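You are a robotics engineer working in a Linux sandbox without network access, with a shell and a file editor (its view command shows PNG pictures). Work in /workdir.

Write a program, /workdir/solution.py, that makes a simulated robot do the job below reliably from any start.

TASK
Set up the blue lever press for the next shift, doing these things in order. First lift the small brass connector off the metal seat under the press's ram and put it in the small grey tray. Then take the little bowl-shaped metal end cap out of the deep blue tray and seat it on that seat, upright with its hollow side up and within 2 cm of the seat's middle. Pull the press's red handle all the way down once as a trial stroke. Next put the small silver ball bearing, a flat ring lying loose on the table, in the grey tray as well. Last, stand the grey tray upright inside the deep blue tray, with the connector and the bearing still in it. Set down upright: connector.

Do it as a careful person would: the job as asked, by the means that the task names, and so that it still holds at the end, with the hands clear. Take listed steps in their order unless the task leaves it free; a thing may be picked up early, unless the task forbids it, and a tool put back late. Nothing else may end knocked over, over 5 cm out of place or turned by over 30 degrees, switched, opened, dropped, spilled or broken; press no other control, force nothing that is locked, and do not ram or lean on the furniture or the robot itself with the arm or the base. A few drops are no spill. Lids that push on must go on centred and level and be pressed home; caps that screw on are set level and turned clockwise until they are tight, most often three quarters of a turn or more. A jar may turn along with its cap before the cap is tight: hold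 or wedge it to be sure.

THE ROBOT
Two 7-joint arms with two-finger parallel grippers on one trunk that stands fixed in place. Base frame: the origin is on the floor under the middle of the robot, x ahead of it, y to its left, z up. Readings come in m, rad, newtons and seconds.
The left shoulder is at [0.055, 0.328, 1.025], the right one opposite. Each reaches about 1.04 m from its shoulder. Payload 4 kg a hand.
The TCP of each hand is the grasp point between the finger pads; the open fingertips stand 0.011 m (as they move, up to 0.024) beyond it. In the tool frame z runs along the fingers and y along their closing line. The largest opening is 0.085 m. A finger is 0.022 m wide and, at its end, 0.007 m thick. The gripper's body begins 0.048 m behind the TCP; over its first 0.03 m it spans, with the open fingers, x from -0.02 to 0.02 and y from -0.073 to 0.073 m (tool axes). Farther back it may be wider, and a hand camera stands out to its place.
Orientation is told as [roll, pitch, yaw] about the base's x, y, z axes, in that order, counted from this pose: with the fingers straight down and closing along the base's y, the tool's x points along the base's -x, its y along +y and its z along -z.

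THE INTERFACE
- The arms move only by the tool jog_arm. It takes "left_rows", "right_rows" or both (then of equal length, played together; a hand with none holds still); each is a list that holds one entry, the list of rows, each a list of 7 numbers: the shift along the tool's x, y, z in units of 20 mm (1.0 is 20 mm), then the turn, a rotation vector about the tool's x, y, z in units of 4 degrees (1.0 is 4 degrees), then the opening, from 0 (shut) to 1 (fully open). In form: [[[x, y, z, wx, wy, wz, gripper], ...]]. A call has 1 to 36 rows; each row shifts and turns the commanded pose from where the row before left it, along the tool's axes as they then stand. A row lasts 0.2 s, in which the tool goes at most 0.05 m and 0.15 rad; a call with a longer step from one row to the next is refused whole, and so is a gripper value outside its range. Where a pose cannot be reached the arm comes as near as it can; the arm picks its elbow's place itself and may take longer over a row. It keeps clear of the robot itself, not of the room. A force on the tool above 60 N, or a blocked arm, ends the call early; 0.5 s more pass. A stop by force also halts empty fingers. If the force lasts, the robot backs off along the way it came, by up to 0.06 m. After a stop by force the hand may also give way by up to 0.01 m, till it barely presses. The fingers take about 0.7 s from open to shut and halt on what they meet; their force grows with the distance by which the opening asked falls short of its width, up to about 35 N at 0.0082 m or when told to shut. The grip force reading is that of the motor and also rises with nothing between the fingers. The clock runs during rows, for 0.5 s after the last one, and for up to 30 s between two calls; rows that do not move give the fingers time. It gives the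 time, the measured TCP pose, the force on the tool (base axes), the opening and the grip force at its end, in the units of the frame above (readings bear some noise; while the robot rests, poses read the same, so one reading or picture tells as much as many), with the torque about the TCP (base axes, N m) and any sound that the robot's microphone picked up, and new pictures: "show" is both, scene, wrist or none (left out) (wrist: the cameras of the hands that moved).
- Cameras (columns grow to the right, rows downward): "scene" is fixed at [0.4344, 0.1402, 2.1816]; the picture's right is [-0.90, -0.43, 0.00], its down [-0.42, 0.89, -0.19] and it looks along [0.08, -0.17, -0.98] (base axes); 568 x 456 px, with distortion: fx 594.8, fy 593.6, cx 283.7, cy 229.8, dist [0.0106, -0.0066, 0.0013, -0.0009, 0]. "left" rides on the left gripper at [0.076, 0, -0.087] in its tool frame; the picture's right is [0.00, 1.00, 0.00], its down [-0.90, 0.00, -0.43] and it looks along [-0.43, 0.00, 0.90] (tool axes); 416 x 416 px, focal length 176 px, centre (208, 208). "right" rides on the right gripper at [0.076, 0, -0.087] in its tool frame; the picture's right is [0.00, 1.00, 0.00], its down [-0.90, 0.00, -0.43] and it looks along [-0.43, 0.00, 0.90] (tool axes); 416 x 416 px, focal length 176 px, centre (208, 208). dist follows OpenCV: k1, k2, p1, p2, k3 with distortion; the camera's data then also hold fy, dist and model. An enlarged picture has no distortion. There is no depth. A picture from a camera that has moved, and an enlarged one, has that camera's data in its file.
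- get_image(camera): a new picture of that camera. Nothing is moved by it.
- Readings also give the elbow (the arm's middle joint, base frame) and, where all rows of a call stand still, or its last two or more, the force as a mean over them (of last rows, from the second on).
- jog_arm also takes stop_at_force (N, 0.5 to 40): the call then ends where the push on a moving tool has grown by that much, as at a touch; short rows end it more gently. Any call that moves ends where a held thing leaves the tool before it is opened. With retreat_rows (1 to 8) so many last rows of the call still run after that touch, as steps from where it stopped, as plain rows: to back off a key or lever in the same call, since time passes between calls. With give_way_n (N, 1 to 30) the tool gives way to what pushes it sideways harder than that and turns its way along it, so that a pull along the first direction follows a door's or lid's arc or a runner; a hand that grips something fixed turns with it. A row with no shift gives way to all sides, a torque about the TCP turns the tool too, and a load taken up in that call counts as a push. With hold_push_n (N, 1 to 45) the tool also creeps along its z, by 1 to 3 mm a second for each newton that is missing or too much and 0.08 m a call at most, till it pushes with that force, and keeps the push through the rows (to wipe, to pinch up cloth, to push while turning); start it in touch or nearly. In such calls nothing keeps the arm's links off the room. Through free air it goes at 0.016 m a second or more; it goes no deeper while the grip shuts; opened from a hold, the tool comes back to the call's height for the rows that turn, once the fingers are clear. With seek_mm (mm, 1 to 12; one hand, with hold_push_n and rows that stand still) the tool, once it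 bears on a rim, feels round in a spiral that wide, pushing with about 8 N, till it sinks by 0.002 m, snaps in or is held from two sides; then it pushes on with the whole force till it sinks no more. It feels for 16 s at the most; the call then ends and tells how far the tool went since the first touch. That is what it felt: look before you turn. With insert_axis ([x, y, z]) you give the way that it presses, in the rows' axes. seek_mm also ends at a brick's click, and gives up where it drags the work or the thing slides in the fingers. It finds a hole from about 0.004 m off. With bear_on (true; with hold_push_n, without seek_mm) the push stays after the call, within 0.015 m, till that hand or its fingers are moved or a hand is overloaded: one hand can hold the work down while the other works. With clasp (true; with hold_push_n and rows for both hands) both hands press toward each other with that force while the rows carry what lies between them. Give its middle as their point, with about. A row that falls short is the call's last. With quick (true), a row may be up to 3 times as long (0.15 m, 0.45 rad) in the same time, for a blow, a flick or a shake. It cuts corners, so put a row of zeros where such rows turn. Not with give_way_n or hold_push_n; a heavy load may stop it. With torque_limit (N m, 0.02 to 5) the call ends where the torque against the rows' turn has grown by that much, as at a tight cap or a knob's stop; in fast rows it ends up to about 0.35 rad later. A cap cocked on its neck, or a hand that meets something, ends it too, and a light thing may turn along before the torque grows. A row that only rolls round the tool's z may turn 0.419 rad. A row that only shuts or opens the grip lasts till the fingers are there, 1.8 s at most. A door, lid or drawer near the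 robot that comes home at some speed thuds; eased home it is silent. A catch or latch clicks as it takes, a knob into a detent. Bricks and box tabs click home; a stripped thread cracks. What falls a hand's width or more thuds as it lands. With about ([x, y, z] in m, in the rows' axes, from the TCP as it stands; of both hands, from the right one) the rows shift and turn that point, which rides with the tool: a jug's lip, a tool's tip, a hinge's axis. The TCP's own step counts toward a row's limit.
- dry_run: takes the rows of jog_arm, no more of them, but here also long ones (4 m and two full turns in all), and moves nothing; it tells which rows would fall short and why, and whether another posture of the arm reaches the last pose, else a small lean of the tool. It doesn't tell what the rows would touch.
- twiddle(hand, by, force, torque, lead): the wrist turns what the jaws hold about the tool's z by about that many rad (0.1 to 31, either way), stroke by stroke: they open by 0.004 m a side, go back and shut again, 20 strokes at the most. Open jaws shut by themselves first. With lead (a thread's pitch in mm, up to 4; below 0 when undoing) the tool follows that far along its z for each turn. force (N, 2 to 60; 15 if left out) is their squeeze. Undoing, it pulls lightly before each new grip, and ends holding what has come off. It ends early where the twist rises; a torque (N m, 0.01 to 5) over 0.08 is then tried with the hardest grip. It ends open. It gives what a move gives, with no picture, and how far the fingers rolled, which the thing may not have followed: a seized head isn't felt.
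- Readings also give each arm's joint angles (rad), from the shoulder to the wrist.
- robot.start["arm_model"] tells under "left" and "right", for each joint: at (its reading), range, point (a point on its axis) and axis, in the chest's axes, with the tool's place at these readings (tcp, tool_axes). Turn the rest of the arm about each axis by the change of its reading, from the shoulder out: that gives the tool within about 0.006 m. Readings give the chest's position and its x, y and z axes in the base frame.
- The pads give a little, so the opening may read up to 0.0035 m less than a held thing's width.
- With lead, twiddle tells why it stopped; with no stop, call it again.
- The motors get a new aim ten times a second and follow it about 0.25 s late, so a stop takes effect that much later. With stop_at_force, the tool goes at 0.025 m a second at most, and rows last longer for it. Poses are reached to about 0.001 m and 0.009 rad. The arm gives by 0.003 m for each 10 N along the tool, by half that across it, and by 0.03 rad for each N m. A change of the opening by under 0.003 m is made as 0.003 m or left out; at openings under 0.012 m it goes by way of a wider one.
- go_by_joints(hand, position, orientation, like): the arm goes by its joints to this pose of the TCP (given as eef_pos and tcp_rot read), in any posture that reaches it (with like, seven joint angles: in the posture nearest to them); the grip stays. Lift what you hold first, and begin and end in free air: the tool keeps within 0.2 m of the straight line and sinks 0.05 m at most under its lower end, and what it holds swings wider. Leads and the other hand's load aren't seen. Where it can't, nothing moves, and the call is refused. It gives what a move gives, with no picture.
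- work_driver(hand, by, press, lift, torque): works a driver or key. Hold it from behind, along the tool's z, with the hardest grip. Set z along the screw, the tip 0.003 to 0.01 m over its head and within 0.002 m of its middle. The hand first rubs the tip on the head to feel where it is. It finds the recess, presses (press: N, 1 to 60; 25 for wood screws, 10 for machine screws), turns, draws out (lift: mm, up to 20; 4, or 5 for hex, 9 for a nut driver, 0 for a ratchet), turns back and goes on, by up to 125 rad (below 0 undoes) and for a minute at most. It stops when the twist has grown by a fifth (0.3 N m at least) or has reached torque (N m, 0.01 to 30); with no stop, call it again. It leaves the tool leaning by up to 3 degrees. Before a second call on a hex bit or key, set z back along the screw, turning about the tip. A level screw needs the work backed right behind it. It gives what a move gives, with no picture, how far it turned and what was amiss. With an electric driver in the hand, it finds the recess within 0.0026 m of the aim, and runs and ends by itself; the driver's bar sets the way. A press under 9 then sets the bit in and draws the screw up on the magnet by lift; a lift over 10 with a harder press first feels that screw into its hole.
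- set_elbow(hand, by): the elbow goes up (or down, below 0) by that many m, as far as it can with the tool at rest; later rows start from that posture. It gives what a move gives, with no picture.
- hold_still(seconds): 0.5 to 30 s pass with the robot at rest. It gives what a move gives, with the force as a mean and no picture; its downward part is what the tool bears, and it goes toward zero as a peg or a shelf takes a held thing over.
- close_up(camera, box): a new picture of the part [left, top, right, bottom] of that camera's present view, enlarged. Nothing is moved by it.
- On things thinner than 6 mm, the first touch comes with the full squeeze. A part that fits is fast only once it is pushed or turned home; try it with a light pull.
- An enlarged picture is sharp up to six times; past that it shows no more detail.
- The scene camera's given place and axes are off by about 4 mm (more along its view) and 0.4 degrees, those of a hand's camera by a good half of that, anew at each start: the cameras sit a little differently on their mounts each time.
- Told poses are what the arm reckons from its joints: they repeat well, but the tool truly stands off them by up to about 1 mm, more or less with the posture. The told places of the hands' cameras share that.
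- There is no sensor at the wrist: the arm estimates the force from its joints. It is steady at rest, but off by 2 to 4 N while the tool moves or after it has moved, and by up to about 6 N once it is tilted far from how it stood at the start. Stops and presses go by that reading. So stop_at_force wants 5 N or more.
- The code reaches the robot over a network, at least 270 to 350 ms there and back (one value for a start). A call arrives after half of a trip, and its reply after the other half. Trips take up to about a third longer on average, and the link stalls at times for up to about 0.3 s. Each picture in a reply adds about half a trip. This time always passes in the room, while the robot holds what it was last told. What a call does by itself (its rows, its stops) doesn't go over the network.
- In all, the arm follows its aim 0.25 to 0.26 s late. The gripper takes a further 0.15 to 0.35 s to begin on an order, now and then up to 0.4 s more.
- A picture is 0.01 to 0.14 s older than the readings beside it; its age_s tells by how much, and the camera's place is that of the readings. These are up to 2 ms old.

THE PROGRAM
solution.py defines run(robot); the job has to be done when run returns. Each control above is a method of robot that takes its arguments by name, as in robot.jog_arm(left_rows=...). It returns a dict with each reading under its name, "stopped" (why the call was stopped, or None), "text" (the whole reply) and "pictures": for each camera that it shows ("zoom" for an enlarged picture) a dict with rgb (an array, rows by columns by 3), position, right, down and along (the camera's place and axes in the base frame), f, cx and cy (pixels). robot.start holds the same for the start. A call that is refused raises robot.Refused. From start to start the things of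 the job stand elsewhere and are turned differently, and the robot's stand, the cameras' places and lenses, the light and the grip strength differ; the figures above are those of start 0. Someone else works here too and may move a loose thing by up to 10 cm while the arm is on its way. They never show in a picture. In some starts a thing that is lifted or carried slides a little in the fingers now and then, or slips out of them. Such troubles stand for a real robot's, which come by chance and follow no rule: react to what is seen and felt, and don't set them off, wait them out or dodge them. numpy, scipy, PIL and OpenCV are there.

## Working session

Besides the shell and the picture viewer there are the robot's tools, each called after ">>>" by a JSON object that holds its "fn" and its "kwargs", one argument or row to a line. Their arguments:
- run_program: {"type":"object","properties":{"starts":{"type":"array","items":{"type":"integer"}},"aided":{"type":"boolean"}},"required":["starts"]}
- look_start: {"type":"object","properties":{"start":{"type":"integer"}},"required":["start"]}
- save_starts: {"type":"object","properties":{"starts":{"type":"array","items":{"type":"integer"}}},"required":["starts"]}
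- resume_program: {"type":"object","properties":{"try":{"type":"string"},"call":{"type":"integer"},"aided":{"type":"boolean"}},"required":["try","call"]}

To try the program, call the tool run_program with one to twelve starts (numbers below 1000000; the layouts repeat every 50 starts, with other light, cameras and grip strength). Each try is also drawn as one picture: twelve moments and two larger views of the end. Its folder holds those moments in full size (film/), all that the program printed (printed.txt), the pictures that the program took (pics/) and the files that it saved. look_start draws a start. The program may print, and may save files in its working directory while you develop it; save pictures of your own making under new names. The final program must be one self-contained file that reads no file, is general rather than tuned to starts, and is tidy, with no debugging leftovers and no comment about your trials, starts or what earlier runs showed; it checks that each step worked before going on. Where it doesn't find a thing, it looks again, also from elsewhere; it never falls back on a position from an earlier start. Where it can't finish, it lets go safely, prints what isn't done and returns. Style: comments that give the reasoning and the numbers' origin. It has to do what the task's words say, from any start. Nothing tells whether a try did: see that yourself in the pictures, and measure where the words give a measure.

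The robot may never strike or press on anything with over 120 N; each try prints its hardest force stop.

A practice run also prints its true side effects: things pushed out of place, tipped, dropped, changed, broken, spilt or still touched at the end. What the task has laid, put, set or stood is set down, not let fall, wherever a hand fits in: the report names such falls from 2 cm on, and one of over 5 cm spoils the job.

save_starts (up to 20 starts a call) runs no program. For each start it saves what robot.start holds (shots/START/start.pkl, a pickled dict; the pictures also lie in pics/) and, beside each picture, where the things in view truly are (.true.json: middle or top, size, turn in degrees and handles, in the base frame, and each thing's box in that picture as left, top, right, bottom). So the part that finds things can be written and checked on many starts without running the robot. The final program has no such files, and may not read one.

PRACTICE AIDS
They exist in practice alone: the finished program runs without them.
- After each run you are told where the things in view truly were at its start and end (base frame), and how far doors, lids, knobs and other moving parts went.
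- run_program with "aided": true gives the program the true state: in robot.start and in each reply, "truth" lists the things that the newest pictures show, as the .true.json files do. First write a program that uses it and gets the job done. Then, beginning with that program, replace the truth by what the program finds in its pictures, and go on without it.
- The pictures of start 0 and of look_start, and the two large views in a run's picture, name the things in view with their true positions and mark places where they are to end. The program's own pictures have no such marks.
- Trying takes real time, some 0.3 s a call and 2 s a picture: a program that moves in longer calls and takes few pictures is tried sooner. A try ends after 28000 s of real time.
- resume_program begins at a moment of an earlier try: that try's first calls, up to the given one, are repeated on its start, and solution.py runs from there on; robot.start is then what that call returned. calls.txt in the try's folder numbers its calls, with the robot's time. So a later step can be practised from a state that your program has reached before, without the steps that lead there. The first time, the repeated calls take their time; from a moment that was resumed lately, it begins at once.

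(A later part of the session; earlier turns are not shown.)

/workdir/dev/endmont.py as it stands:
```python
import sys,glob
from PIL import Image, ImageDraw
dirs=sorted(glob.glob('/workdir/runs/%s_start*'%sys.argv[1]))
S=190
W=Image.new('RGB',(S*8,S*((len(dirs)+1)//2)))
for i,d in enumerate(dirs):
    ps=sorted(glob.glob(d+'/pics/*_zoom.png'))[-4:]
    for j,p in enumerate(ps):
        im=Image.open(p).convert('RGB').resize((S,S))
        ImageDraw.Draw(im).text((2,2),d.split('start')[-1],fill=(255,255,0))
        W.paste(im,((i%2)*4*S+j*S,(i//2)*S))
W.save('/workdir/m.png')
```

>>> {"fn": "run_program", "kwargs": {
  "starts": [100,104,108,112,116,120,124,128,132,136,141,147]
}}

```text
start 100: the program ran to its end; ended at 532 s after 232 calls; force stops 0; side effects: none; picture: runs/048_start100/film.png
truly, at the start (base frame, m): hose connector middle [0.888, -0.017, 0.828], turned 18.0 degrees; ball bearing tray inside top [0.617, 0.227, 0.757], turned 17.0 degrees; end cap middle [0.513, -0.244, 0.765], turned 92.0 degrees; lever press nest top [0.88, -0.02, 0.81], turned -90.0 degrees; lever press handle middle [0.857, -0.06, 1.313], turned to -0.0 degrees (shut 0.0, open 80.0); ball bearing middle [0.55, 0.1, 0.753], turned 9.0 degrees; ball bearing tray middle [0.617, 0.227, 0.772], turned 17.0 degrees; end cap tray inside top [0.485, -0.244, 0.757], turned 94.0 degrees; end cap tray middle [0.485, -0.244, 0.805], turned 94.0 degrees
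truly, at the end (base frame, m): hose connector middle [0.465, -0.269, 0.782], turned -125.0 degrees; ball bearing tray inside top [0.487, -0.268, 0.764], turned -86.0 degrees; end cap middle [0.879, -0.02, 0.818], turned 127.0 degrees; lever press nest top [0.88, -0.02, 0.81], turned -90.0 degrees; lever press handle middle [0.857, -0.06, 1.313], turned to -0.0 degrees (shut 0.0, open 80.0); ball bearing middle [0.508, -0.267, 0.767], turned -84.0 degrees; ball bearing tray middle [0.487, -0.268, 0.779], turned -86.0 degrees; end cap tray inside top [0.485, -0.244, 0.757], turned 94.0 degrees
truly, parts that move: lever press handle turns from 0 (shut) to 80 (open) degrees: -0 at the start, -0 to 76.4 on the way, -0 at the end; lever press ram slides from 0 (shut) to 80 (open) mm: -0 at the start, -0 to 76.4 on the way, 0 at the end
the left hand was stopped: stopped in row 1 (left hand): the held thing left the tool; the commanded pose is now the measured one; looking again
The press is set up.

start 104: the program ran to its end; ended at 587 s after 261 calls; force stops 0; side effects: none; picture: runs/048_start104/film.png
truly, at the start (base frame, m): hose connector middle [0.82, -0.212, 0.828], turned -45.0 degrees; ball bearing tray inside top [0.674, 0.291, 0.757], turned 4.0 degrees; end cap middle [0.479, 0.035, 0.765], turned 20.0 degrees; lever press nest top [0.82, -0.212, 0.81], turned -135.0 degrees; lever press handle middle [0.776, -0.224, 1.313], turned to -0.0 degrees (shut 0.0, open 80.0); ball bearing middle [0.646, -0.088, 0.753], turned 130.0 degrees; ball bearing tray middle [0.674, 0.291, 0.772], turned 4.0 degrees; end cap tray inside top [0.47, 0.062, 0.757], turned 22.0 degrees; end cap tray middle [0.47, 0.062, 0.805], turned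 22.0 degrees
truly, at the end (base frame, m): hose connector middle [0.498, 0.053, 0.782], turned -79.0 degrees; ball bearing tray inside top [0.49, 0.071, 0.764], turned 22.0 degrees; end cap middle [0.82, -0.211, 0.818], turned -54.0 degrees; lever press nest top [0.82, -0.212, 0.81], turned -135.0 degrees; lever press handle middle [0.776, -0.224, 1.313], turned to -0.0 degrees (shut 0.0, open 80.0); ball bearing middle [0.482, 0.091, 0.767], turned -129.0 degrees; ball bearing tray middle [0.49, 0.071, 0.779], turned 22.0 degrees; end cap tray inside top [0.47, 0.062, 0.757], turned 22.0 degrees
truly, parts that move: lever press handle turns from 0 (shut) to 80 (open) degrees: -0 at the start, -0 to 76.3 on the way, -0 at the end; lever press ram slides from 0 (shut) to 80 (open) mm: -0 at the start, -0 to 76.3 on the way, 0 at the end
the right hand was stopped: stopped in row 4 (right hand): the held thing left the tool; the commanded pose is now the measured one; looking again
the left hand was stopped: stopped in row 12 (left hand): the held thing left the tool; the commanded pose is now the measured one; looking again
The press is set up.

start 108: the program ran to its end; ended at 562 s after 261 calls; force stops 0; side effects: none; picture: runs/048_start108/film.png
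truly, at the start (base frame, m): hose connector middle [0.82, -0.212, 0.828], turned -45.0 degrees; ball bearing tray inside top [0.678, 0.247, 0.757], turned 96.0 degrees; end cap middle [0.404, -0.073, 0.765], turned -176.0 degrees; lever press nest top [0.82, -0.212, 0.81], turned -135.0 degrees; lever press handle middle [0.776, -0.224, 1.313], turned to -0.0 degrees (shut 0.0, open 80.0); ball bearing middle [0.541, 0.035, 0.753], turned 58.0 degrees; ball bearing tray middle [0.678, 0.247, 0.772], turned 96.0 degrees; end cap tray inside top [0.406, -0.102, 0.757], turned -173.0 degrees; end cap tray middle [0.406, -0.102, 0.805], turned -173.0 degrees
truly, at the end (base frame, m): hose connector middle [0.384, -0.107, 0.782], turned 166.0 degrees; ball bearing tray inside top [0.383, -0.105, 0.764], turned 7.0 degrees; end cap middle [0.819, -0.212, 0.818], turned -99.0 degrees; lever press nest top [0.82, -0.212, 0.81], turned -135.0 degrees; lever press handle middle [0.776, -0.224, 1.313], turned to -0.0 degrees (shut 0.0, open 80.0); ball bearing middle [0.339, -0.111, 0.767], turned -22.0 degrees; ball bearing tray middle [0.383, -0.105, 0.779], turned 7.0 degrees; end cap tray inside top [0.406, -0.102, 0.757], turned -173.0 degrees
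truly, parts that move: lever press handle turns from 0 (shut) to 80 (open) degrees: -0 at the start, -0 to 76.3 on the way, -0 at the end; lever press ram slides from 0 (shut) to 80 (open) mm: -0 at the start, -0 to 76.3 on the way, 0 at the end
the left hand was stopped: stopped in row 17 (left hand): the held thing left the tool; the commanded pose is now the measured one; looking again
the connector has been moved; looking again
the right hand was stopped: stopped in row 22 (right hand): the held thing left the tool; the commanded pose is now the measured one; looking again
the left hand was stopped: stopped in row 11 (left hand): the held thing left the tool; the commanded pose is now the measured one; looking again
The press is set up.

start 112: the program ran to its end; ended at 481 s after 203 calls; force stops 0; side effects: none; picture: runs/048_start112/film.png
truly, at the start (base frame, m): hose connector middle [0.82, -0.212, 0.828], turned -45.0 degrees; ball bearing tray inside top [0.617, 0.217, 0.757], turned 166.0 degrees; end cap middle [0.481, -0.075, 0.765], turned 45.0 degrees; lever press nest top [0.82, -0.212, 0.81], turned -135.0 degrees; lever press handle middle [0.776, -0.224, 1.313], turned to -0.0 degrees (shut 0.0, open 80.0); ball bearing middle [0.784, 0.07, 0.753], turned 92.0 degrees; ball bearing tray middle [0.617, 0.217, 0.772], turned 166.0 degrees; end cap tray inside top [0.462, -0.054, 0.757], turned 47.0 degrees; end cap tray middle [0.462, -0.054, 0.805], turned 47.0 degrees
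truly, at the end (base frame, m): hose connector middle [0.465, -0.087, 0.782], turned -84.0 degrees; ball bearing tray inside top [0.447, -0.072, 0.764], turned 47.0 degrees; end cap middle [0.82, -0.212, 0.818], turned 17.0 degrees; lever press nest top [0.82, -0.212, 0.81], turned -135.0 degrees; lever press handle middle [0.776, -0.224, 1.313], turned to -0.0 degrees (shut 0.0, open 80.0); ball bearing middle [0.43, -0.057, 0.767], turned -96.0 degrees; ball bearing tray middle [0.447, -0.072, 0.779], turned 47.0 degrees; end cap tray inside top [0.462, -0.054, 0.757], turned 47.0 degrees
truly, parts that move: lever press handle turns from 0 (shut) to 80 (open) degrees: -0 at the start, -0 to 76.4 on the way, -0 at the end; lever press ram slides from 0 (shut) to 80 (open) mm: -0 at the start, -0 to 76.4 on the way, 0 at the end
The press is set up.

start 116: the program ran to its end; ended at 505 s after 216 calls; force stops 0; side effects: none; picture: runs/048_start116/film.png
truly, at the start (base frame, m): hose connector middle [0.82, -0.212, 0.828], turned -45.0 degrees; ball bearing tray inside top [0.724, 0.091, 0.757], turned 100.0 degrees; end cap middle [0.312, -0.08, 0.765], turned -80.0 degrees; lever press nest top [0.82, -0.212, 0.81], turned -135.0 degrees; lever press handle middle [0.776, -0.224, 1.313], turned to -0.0 degrees (shut 0.0, open 80.0); ball bearing middle [0.62, -0.132, 0.753], turned -24.0 degrees; ball bearing tray middle [0.724, 0.091, 0.772], turned 100.0 degrees; end cap tray inside top [0.34, -0.076, 0.757], turned -78.0 degrees; end cap tray middle [0.34, -0.076, 0.805], turned -78.0 degrees
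truly, at the end (base frame, m): hose connector middle [0.363, -0.095, 0.782], turned -22.0 degrees; ball bearing tray inside top [0.343, -0.1, 0.764], turned 102.0 degrees; end cap middle [0.82, -0.212, 0.818], turned -67.0 degrees; lever press nest top [0.82, -0.212, 0.81], turned -135.0 degrees; lever press handle middle [0.776, -0.224, 1.313], turned to -0.0 degrees (shut 0.0, open 80.0); ball bearing middle [0.316, -0.081, 0.767], turned 3.0 degrees; ball bearing tray middle [0.343, -0.1, 0.779], turned 102.0 degrees; end cap tray inside top [0.34, -0.076, 0.757], turned -78.0 degrees
truly, parts that move: lever press handle turns from 0 (shut) to 80 (open) degrees: -0 at the start, -0 to 76.3 on the way, -0 at the end; lever press ram slides from 0 (shut) to 80 (open) mm: -0 at the start, -0 to 76.3 on the way, 0 at the end
The press is set up.

start 120: the program ran to its end; ended at 608 s after 260 calls; force stops 0; side effects: none; picture: runs/048_start120/film.png
truly, at the start (base frame, m): hose connector middle [0.856, -0.247, 0.828], turned -45.0 degrees; ball bearing tray inside top [0.769, 0.115, 0.757], turned -55.0 degrees; end cap middle [0.569, -0.212, 0.765], turned 158.0 degrees; lever press nest top [0.856, -0.247, 0.81], turned -135.0 degrees; lever press handle middle [0.811, -0.259, 1.313], turned to -0.0 degrees (shut 0.0, open 80.0); ball bearing middle [0.467, 0.045, 0.753], turned -29.0 degrees; ball bearing tray middle [0.769, 0.115, 0.772], turned -55.0 degrees; end cap tray inside top [0.558, -0.238, 0.757], turned 160.0 degrees; end cap tray middle [0.558, -0.238, 0.805], turned 160.0 degrees
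truly, at the end (base frame, m): hose connector middle [0.541, -0.212, 0.782], turned 30.0 degrees; ball bearing tray inside top [0.535, -0.234, 0.764], turned -19.0 degrees; end cap middle [0.856, -0.249, 0.818], turned 147.0 degrees; lever press nest top [0.856, -0.247, 0.81], turned -135.0 degrees; lever press handle middle [0.811, -0.259, 1.313], turned to -0.0 degrees (shut 0.0, open 80.0); ball bearing middle [0.528, -0.254, 0.767], turned 16.0 degrees; ball bearing tray middle [0.535, -0.234, 0.779], turned -19.0 degrees; end cap tray inside top [0.558, -0.238, 0.757], turned 161.0 degrees
truly, parts that move: lever press handle turns from 0 (shut) to 80 (open) degrees: -0 at the start, -0 to 76.2 on the way, -0 at the end; lever press ram slides from 0 (shut) to 80 (open) mm: -0 at the start, -0 to 76.2 on the way, 0 at the end
The press is set up.

start 124: the program ran to its end; ended at 475 s after 204 calls; force stops 0; side effects: none; picture: runs/048_start124/film.png
truly, at the start (base frame, m): hose connector middle [0.81, -0.219, 0.828], turned 139.0 degrees; ball bearing tray inside top [0.763, 0.238, 0.757], turned 60.0 degrees; end cap middle [0.517, -0.144, 0.765], turned -117.0 degrees; lever press nest top [0.82, -0.212, 0.81], turned -135.0 degrees; lever press handle middle [0.776, -0.224, 1.313], turned to -0.0 degrees (shut 0.0, open 80.0); ball bearing middle [0.689, 0.036, 0.753], turned -3.0 degrees; ball bearing tray middle [0.763, 0.238, 0.772], turned 60.0 degrees; end cap tray inside top [0.542, -0.158, 0.757], turned -115.0 degrees; end cap tray middle [0.542, -0.158, 0.805], turned -115.0 degrees
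truly, at the end (base frame, m): hose connector middle [0.567, -0.144, 0.782], turned 161.0 degrees; ball bearing tray inside top [0.549, -0.134, 0.764], turned 66.0 degrees; end cap middle [0.821, -0.213, 0.818], turned -176.0 degrees; lever press nest top [0.82, -0.212, 0.81], turned -135.0 degrees; lever press handle middle [0.776, -0.224, 1.313], turned to -0.0 degrees (shut 0.0, open 80.0); ball bearing middle [0.528, -0.126, 0.767], turned 18.0 degrees; ball bearing tray middle [0.549, -0.134, 0.779], turned 66.0 degrees; end cap tray inside top [0.542, -0.158, 0.757], turned -115.0 degrees
truly, parts that move: lever press handle turns from 0 (shut) to 80 (open) degrees: -0 at the start, -0 to 76.1 on the way, -0 at the end; lever press ram slides from 0 (shut) to 80 (open) mm: -0 at the start, -0 to 76.1 on the way, 0 at the end
The press is set up.

start 128: the program ran to its end; ended at 569 s after 252 calls; force stops 0; side effects: none; picture: runs/048_start128/film.png
truly, at the start (base frame, m): hose connector middle [0.82, -0.283, 0.828], turned -45.0 degrees; ball bearing tray inside top [0.809, 0.174, 0.757], turned 69.0 degrees; end cap middle [0.364, -0.159, 0.765], turned -81.0 degrees; lever press nest top [0.82, -0.283, 0.81], turned -135.0 degrees; lever press handle middle [0.776, -0.294, 1.313], turned to -0.0 degrees (shut 0.0, open 80.0); ball bearing middle [0.736, -0.037, 0.753], turned -101.0 degrees; ball bearing tray middle [0.809, 0.174, 0.772], turned 69.0 degrees; end cap tray inside top [0.392, -0.155, 0.757], turned -78.0 degrees; end cap tray middle [0.392, -0.155, 0.805], turned -78.0 degrees
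truly, at the end (base frame, m): hose connector middle [0.412, -0.137, 0.782], turned 10.0 degrees; ball bearing tray inside top [0.388, -0.132, 0.764], turned 102.0 degrees; end cap middle [0.822, -0.283, 0.818], turned -157.0 degrees; lever press nest top [0.82, -0.283, 0.81], turned -135.0 degrees; lever press handle middle [0.776, -0.294, 1.313], turned to -0.0 degrees (shut 0.0, open 80.0); ball bearing middle [0.397, -0.176, 0.767], turned -46.0 degrees; ball bearing tray middle [0.388, -0.132, 0.779], turned 102.0 degrees; end cap tray inside top [0.392, -0.155, 0.757], turned -78.0 degrees
truly, parts that move: lever press handle turns from 0 (shut) to 80 (open) degrees: -0 at the start, -0 to 76.2 on the way, -0 at the end; lever press ram slides from 0 (shut) to 80 (open) mm: -0 at the start, -0 to 76.2 on the way, 0 at the end
The press is set up.

start 132: the program ran to its end; ended at 877 s after 395 calls; force stops 0; side effects: none; picture: runs/048_start132/film.png
truly, at the start (base frame, m): hose connector middle [0.887, -0.196, 0.828], turned -178.0 degrees; ball bearing tray inside top [0.881, 0.103, 0.757], turned 45.0 degrees; end cap middle [0.52, -0.202, 0.765], turned -9.0 degrees; lever press nest top [0.891, -0.212, 0.81], turned -135.0 degrees; lever press handle middle [0.846, -0.224, 1.313], turned to -0.0 degrees (shut 0.0, open 80.0); ball bearing middle [0.786, -0.13, 0.753], turned -103.0 degrees; ball bearing tray middle [0.881, 0.103, 0.772], turned 45.0 degrees; end cap tray inside top [0.525, -0.174, 0.757], turned -7.0 degrees; end cap tray middle [0.525, -0.174, 0.805], turned -7.0 degrees
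truly, at the end (base frame, m): hose connector middle [0.547, -0.177, 0.782], turned -36.0 degrees; ball bearing tray inside top [0.546, -0.177, 0.764], turned -7.0 degrees; end cap middle [0.891, -0.212, 0.818], turned 15.0 degrees; lever press nest top [0.891, -0.212, 0.81], turned -135.0 degrees; lever press handle middle [0.846, -0.224, 1.313], turned to -0.0 degrees (shut 0.0, open 80.0); ball bearing middle [0.591, -0.181, 0.767], turned -105.0 degrees; ball bearing tray middle [0.546, -0.177, 0.779], turned -7.0 degrees; end cap tray inside top [0.525, -0.174, 0.757], turned -7.0 degrees
truly, parts that move: lever press handle turns from 0 (shut) to 80 (open) degrees: -0 at the start, -0 to 76.5 on the way, -0 at the end; lever press ram slides from 0 (shut) to 80 (open) mm: -0 at the start, -0 to 76.5 on the way, 0 at the end
the left hand was stopped: stopped in row 8 (left hand): the held thing left the tool; the commanded pose is now the measured one; looking again
the right hand was stopped: stopped in row 18 (right hand): the held thing left the tool; the commanded pose is now the measured one; looking again
the left hand was stopped: stopped in row 35 (left hand): the held thing left the tool; the commanded pose is now the measured one; looking again
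the left hand was stopped: stopped in row 5 (left hand): the held thing left the tool; the commanded pose is now the measured one; looking again
the left hand was stopped: stopped in row 29 (left hand): the held thing left the tool; the commanded pose is now the measured one; looking again
The press is set up.

start 136: the program ran to its end; ended at 524 s after 234 calls; force stops 0; side effects: none; picture: runs/048_start136/film.png
truly, at the start (base frame, m): hose connector middle [0.836, -0.211, 0.828], turned 68.0 degrees; ball bearing tray inside top [0.832, 0.214, 0.757], turned 83.0 degrees; end cap middle [0.397, 0.019, 0.765], turned -158.0 degrees; lever press nest top [0.82, -0.212, 0.81], turned -135.0 degrees; lever press handle middle [0.776, -0.224, 1.313], turned to -0.0 degrees (shut 0.0, open 80.0); ball bearing middle [0.575, 0.127, 0.753], turned 92.0 degrees; ball bearing tray middle [0.832, 0.214, 0.772], turned 83.0 degrees; end cap tray inside top [0.407, -0.007, 0.757], turned -156.0 degrees
truly, at the end (base frame, m): hose connector middle [0.391, -0.032, 0.782], turned 53.0 degrees; ball bearing tray inside top [0.383, -0.014, 0.764], turned 24.0 degrees; end cap middle [0.82, -0.212, 0.818], turned 132.0 degrees; lever press nest top [0.82, -0.212, 0.81], turned -135.0 degrees; lever press handle middle [0.776, -0.224, 1.313], turned to -0.0 degrees (shut 0.0, open 80.0); ball bearing middle [0.375, 0.005, 0.767], turned 42.0 degrees; ball bearing tray middle [0.383, -0.014, 0.779], turned 24.0 degrees; end cap tray inside top [0.407, -0.007, 0.757], turned -156.0 degrees
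truly, parts that move: lever press handle turns from 0 (shut) to 80 (open) degrees: -0 at the start, -0 to 76.4 on the way, -0 at the end; lever press ram slides from 0 (shut) to 80 (open) mm: -0 at the start, -0 to 76.4 on the way, 0 at the end
the grey has been moved; looking again
The press is set up.

start 141: the program ran to its end; ended at 520 s after 231 calls; force stops 0; side effects: none; picture: runs/048_start141/film.png
truly, at the start (base frame, m): hose connector middle [0.901, -0.204, 0.828], turned 4.0 degrees; ball bearing tray inside top [0.689, 0.235, 0.757], turned -61.0 degrees; end cap middle [0.597, -0.03, 0.765], turned -180.0 degrees; lever press nest top [0.891, -0.212, 0.81], turned -135.0 degrees; lever press handle middle [0.846, -0.224, 1.313], turned to -0.0 degrees (shut 0.0, open 80.0); ball bearing middle [0.971, 0.148, 0.753], turned -154.0 degrees; ball bearing tray middle [0.689, 0.235, 0.772], turned -61.0 degrees; end cap tray inside top [0.597, -0.058, 0.757], turned -177.0 degrees
truly, at the end (base frame, m): hose connector middle [0.618, -0.037, 0.782], turned 112.0 degrees; ball bearing tray inside top [0.62, -0.058, 0.764], turned 3.0 degrees; end cap middle [0.891, -0.212, 0.818], turned 161.0 degrees; lever press nest top [0.891, -0.212, 0.81], turned -135.0 degrees; lever press handle middle [0.846, -0.224, 1.313], turned to -0.0 degrees (shut 0.0, open 80.0); ball bearing middle [0.621, -0.08, 0.767], turned -137.0 degrees; ball bearing tray middle [0.62, -0.058, 0.779], turned 3.0 degrees; end cap tray inside top [0.597, -0.058, 0.757], turned -177.0 degrees
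truly, parts that move: lever press handle turns from 0 (shut) to 80 (open) degrees: -0 at the start, -0 to 76.3 on the way, -0 at the end; lever press ram slides from 0 (shut) to 80 (open) mm: -0 at the start, -0 to 76.3 on the way, 0 at the end
The press is set up.

start 147: the program ran to its end; ended at 613 s after 273 calls; force stops 0; side effects: none; picture: runs/048_start147/film.png
truly, at the start (base frame, m): hose connector middle [0.856, -0.247, 0.828], turned -45.0 degrees; ball bearing tray inside top [0.692, 0.212, 0.757], turned -150.0 degrees; end cap middle [0.483, -0.178, 0.765], turned 27.0 degrees; lever press nest top [0.856, -0.247, 0.81], turned -135.0 degrees; lever press handle middle [0.811, -0.259, 1.313], turned to -0.0 degrees (shut 0.0, open 80.0); ball bearing middle [0.814, 0.098, 0.753], turned 73.0 degrees; ball bearing tray middle [0.692, 0.212, 0.772], turned -150.0 degrees; end cap tray inside top [0.471, -0.153, 0.757], turned 30.0 degrees; end cap tray middle [0.471, -0.153, 0.805], turned 30.0 degrees
truly, at the end (base frame, m): hose connector middle [0.502, -0.16, 0.782], turned -72.0 degrees; ball bearing tray inside top [0.49, -0.14, 0.764], turned -150.0 degrees; end cap middle [0.857, -0.247, 0.818], turned -4.0 degrees; lever press nest top [0.856, -0.247, 0.81], turned -135.0 degrees; lever press handle middle [0.811, -0.259, 1.313], turned to -0.0 degrees (shut 0.0, open 80.0); ball bearing middle [0.53, -0.117, 0.767], turned 107.0 degrees; ball bearing tray middle [0.49, -0.14, 0.779], turned -150.0 degrees; end cap tray inside top [0.471, -0.153, 0.757], turned 30.0 degrees
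truly, parts that move: lever press handle turns from 0 (shut) to 80 (open) degrees: -0 at the start, -0 to 76.2 on the way, -0 at the end; lever press ram slides from 0 (shut) to 80 (open) mm: -0 at the start, -0 to 76.2 on the way, 0 at the end
the right hand was stopped: stopped in row 6 (right hand): the held thing left the tool; the commanded pose is now the measured one; looking again
the right hand was stopped: stopped in row 16 (right hand): the held thing left the tool; the commanded pose is now the measured one; looking again
the right hand was stopped: stopped in row 29 (right hand): the held thing left the tool; the commanded pose is now the measured one; looking again
The press is set up.
```

```bash
cd /workdir; python dev/endmont.py 048; grep -c "held thing left" runs/048_*/printed.txt; cmp solution.py dev/final_v2.py && cmp solution.py runs/048_start100/solution.py && echo "tested file is the final file"
```

```text
runs/048_start100/printed.txt:1
runs/048_start104/printed.txt:2
runs/048_start108/printed.txt:3
runs/048_start112/printed.txt:0
runs/048_start116/printed.txt:0
runs/048_start120/printed.txt:0
runs/048_start124/printed.txt:0
runs/048_start128/printed.txt:0
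runs/048_start132/printed.txt:5
runs/048_start136/printed.txt:0
runs/048_start141/printed.txt:0
runs/048_start147/printed.txt:3
tested file is the final file
```

View /workdir/m.png

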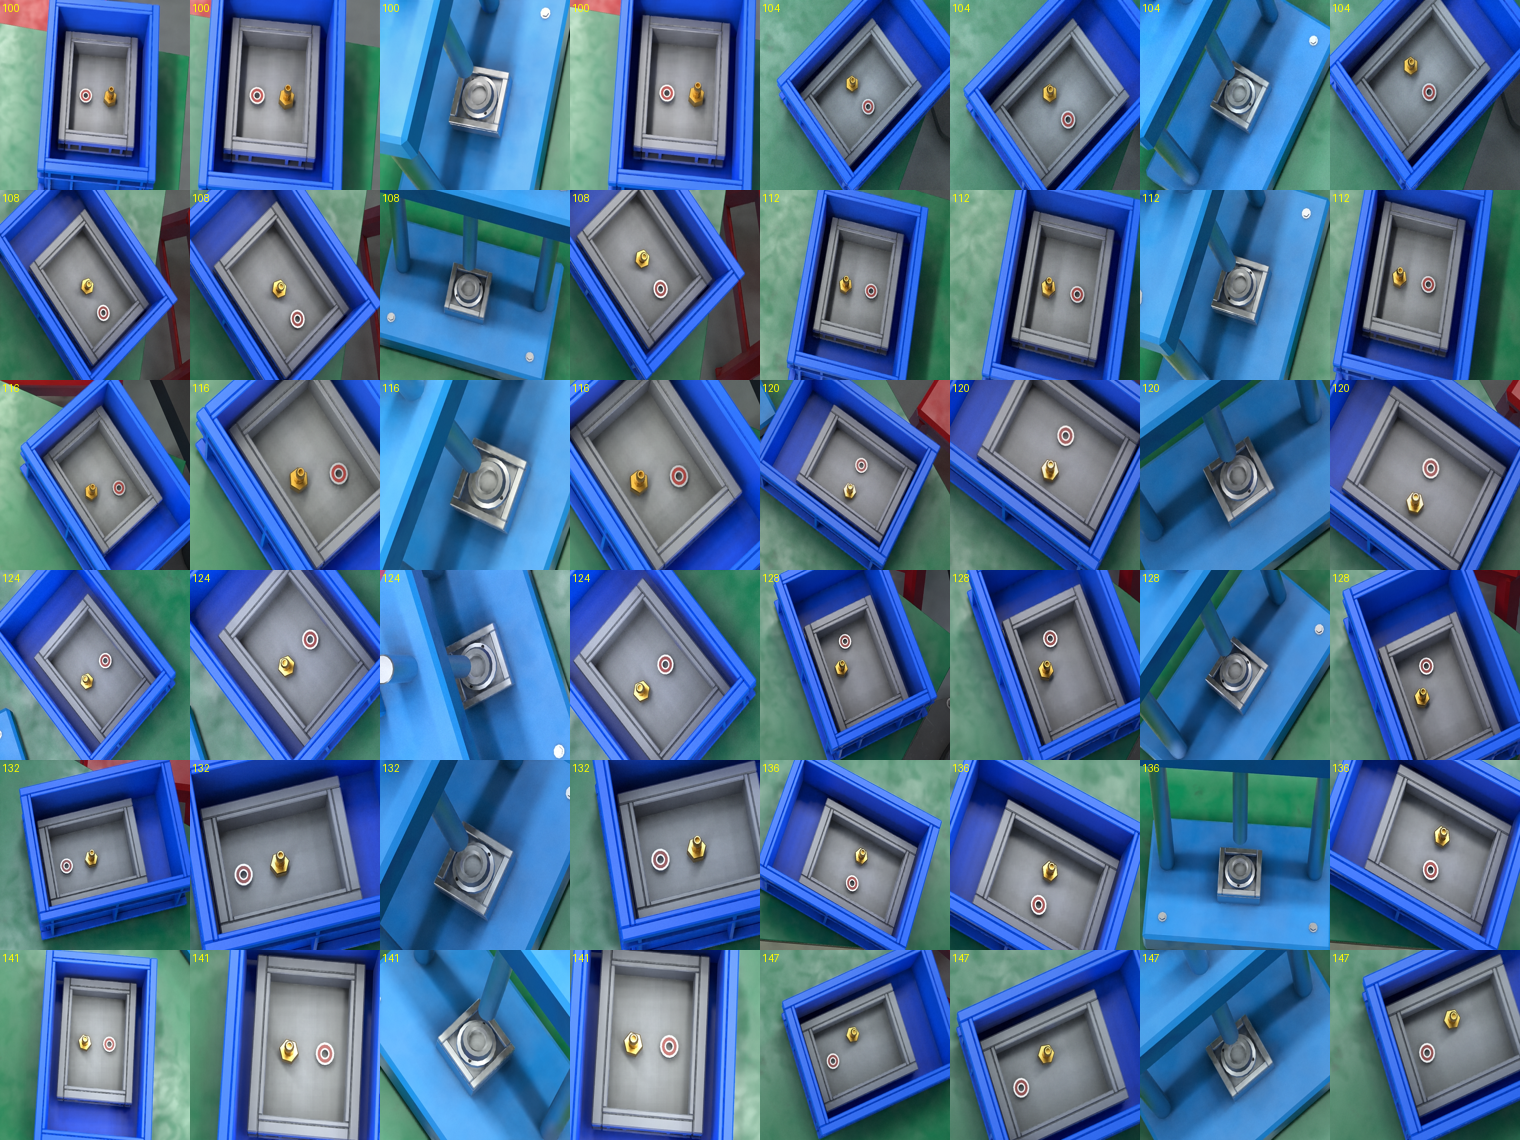

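View /workdir/runs/048_start132/film.png

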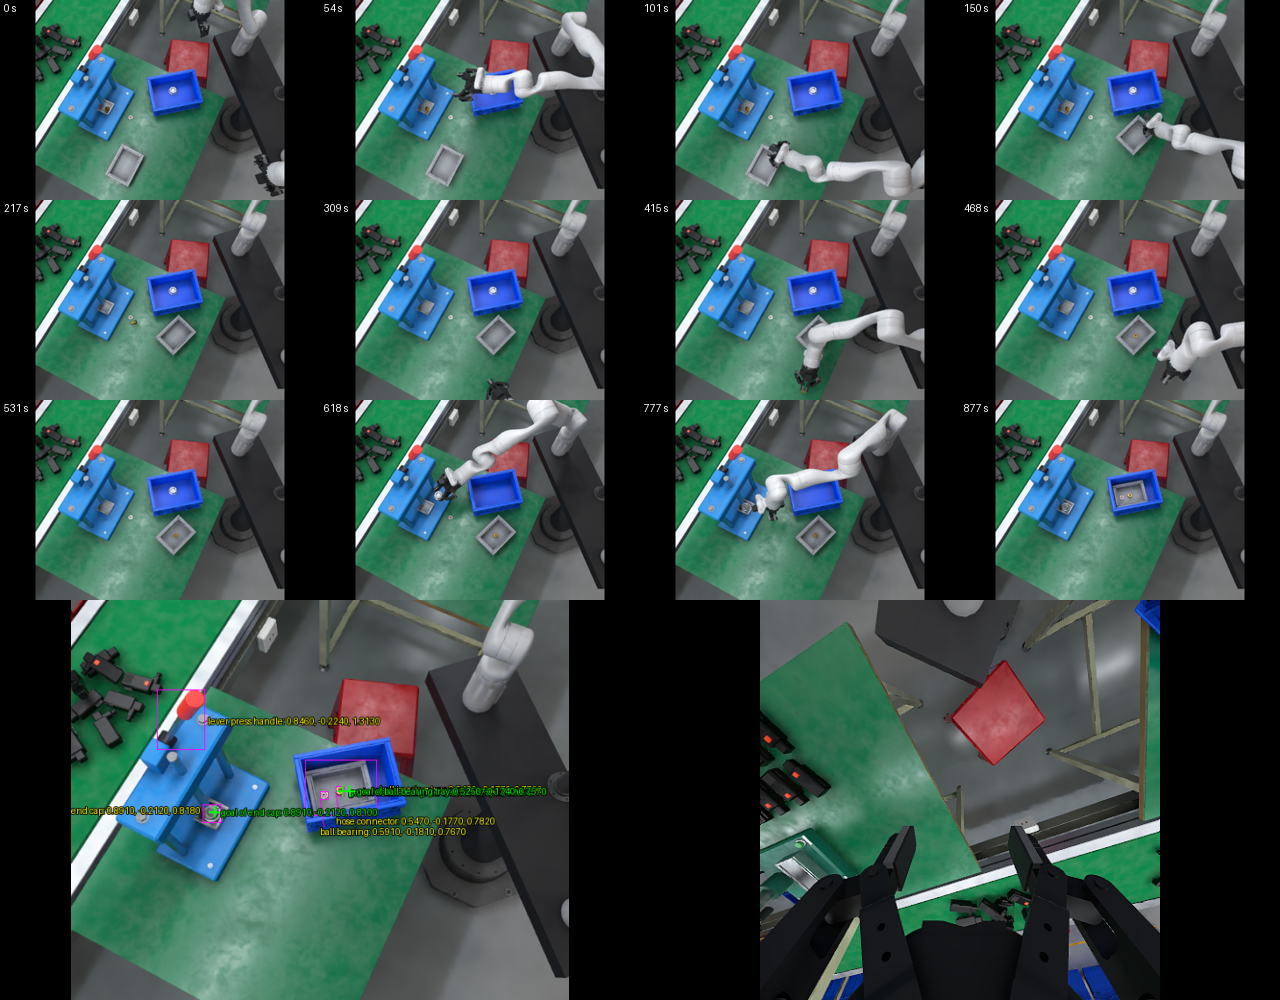

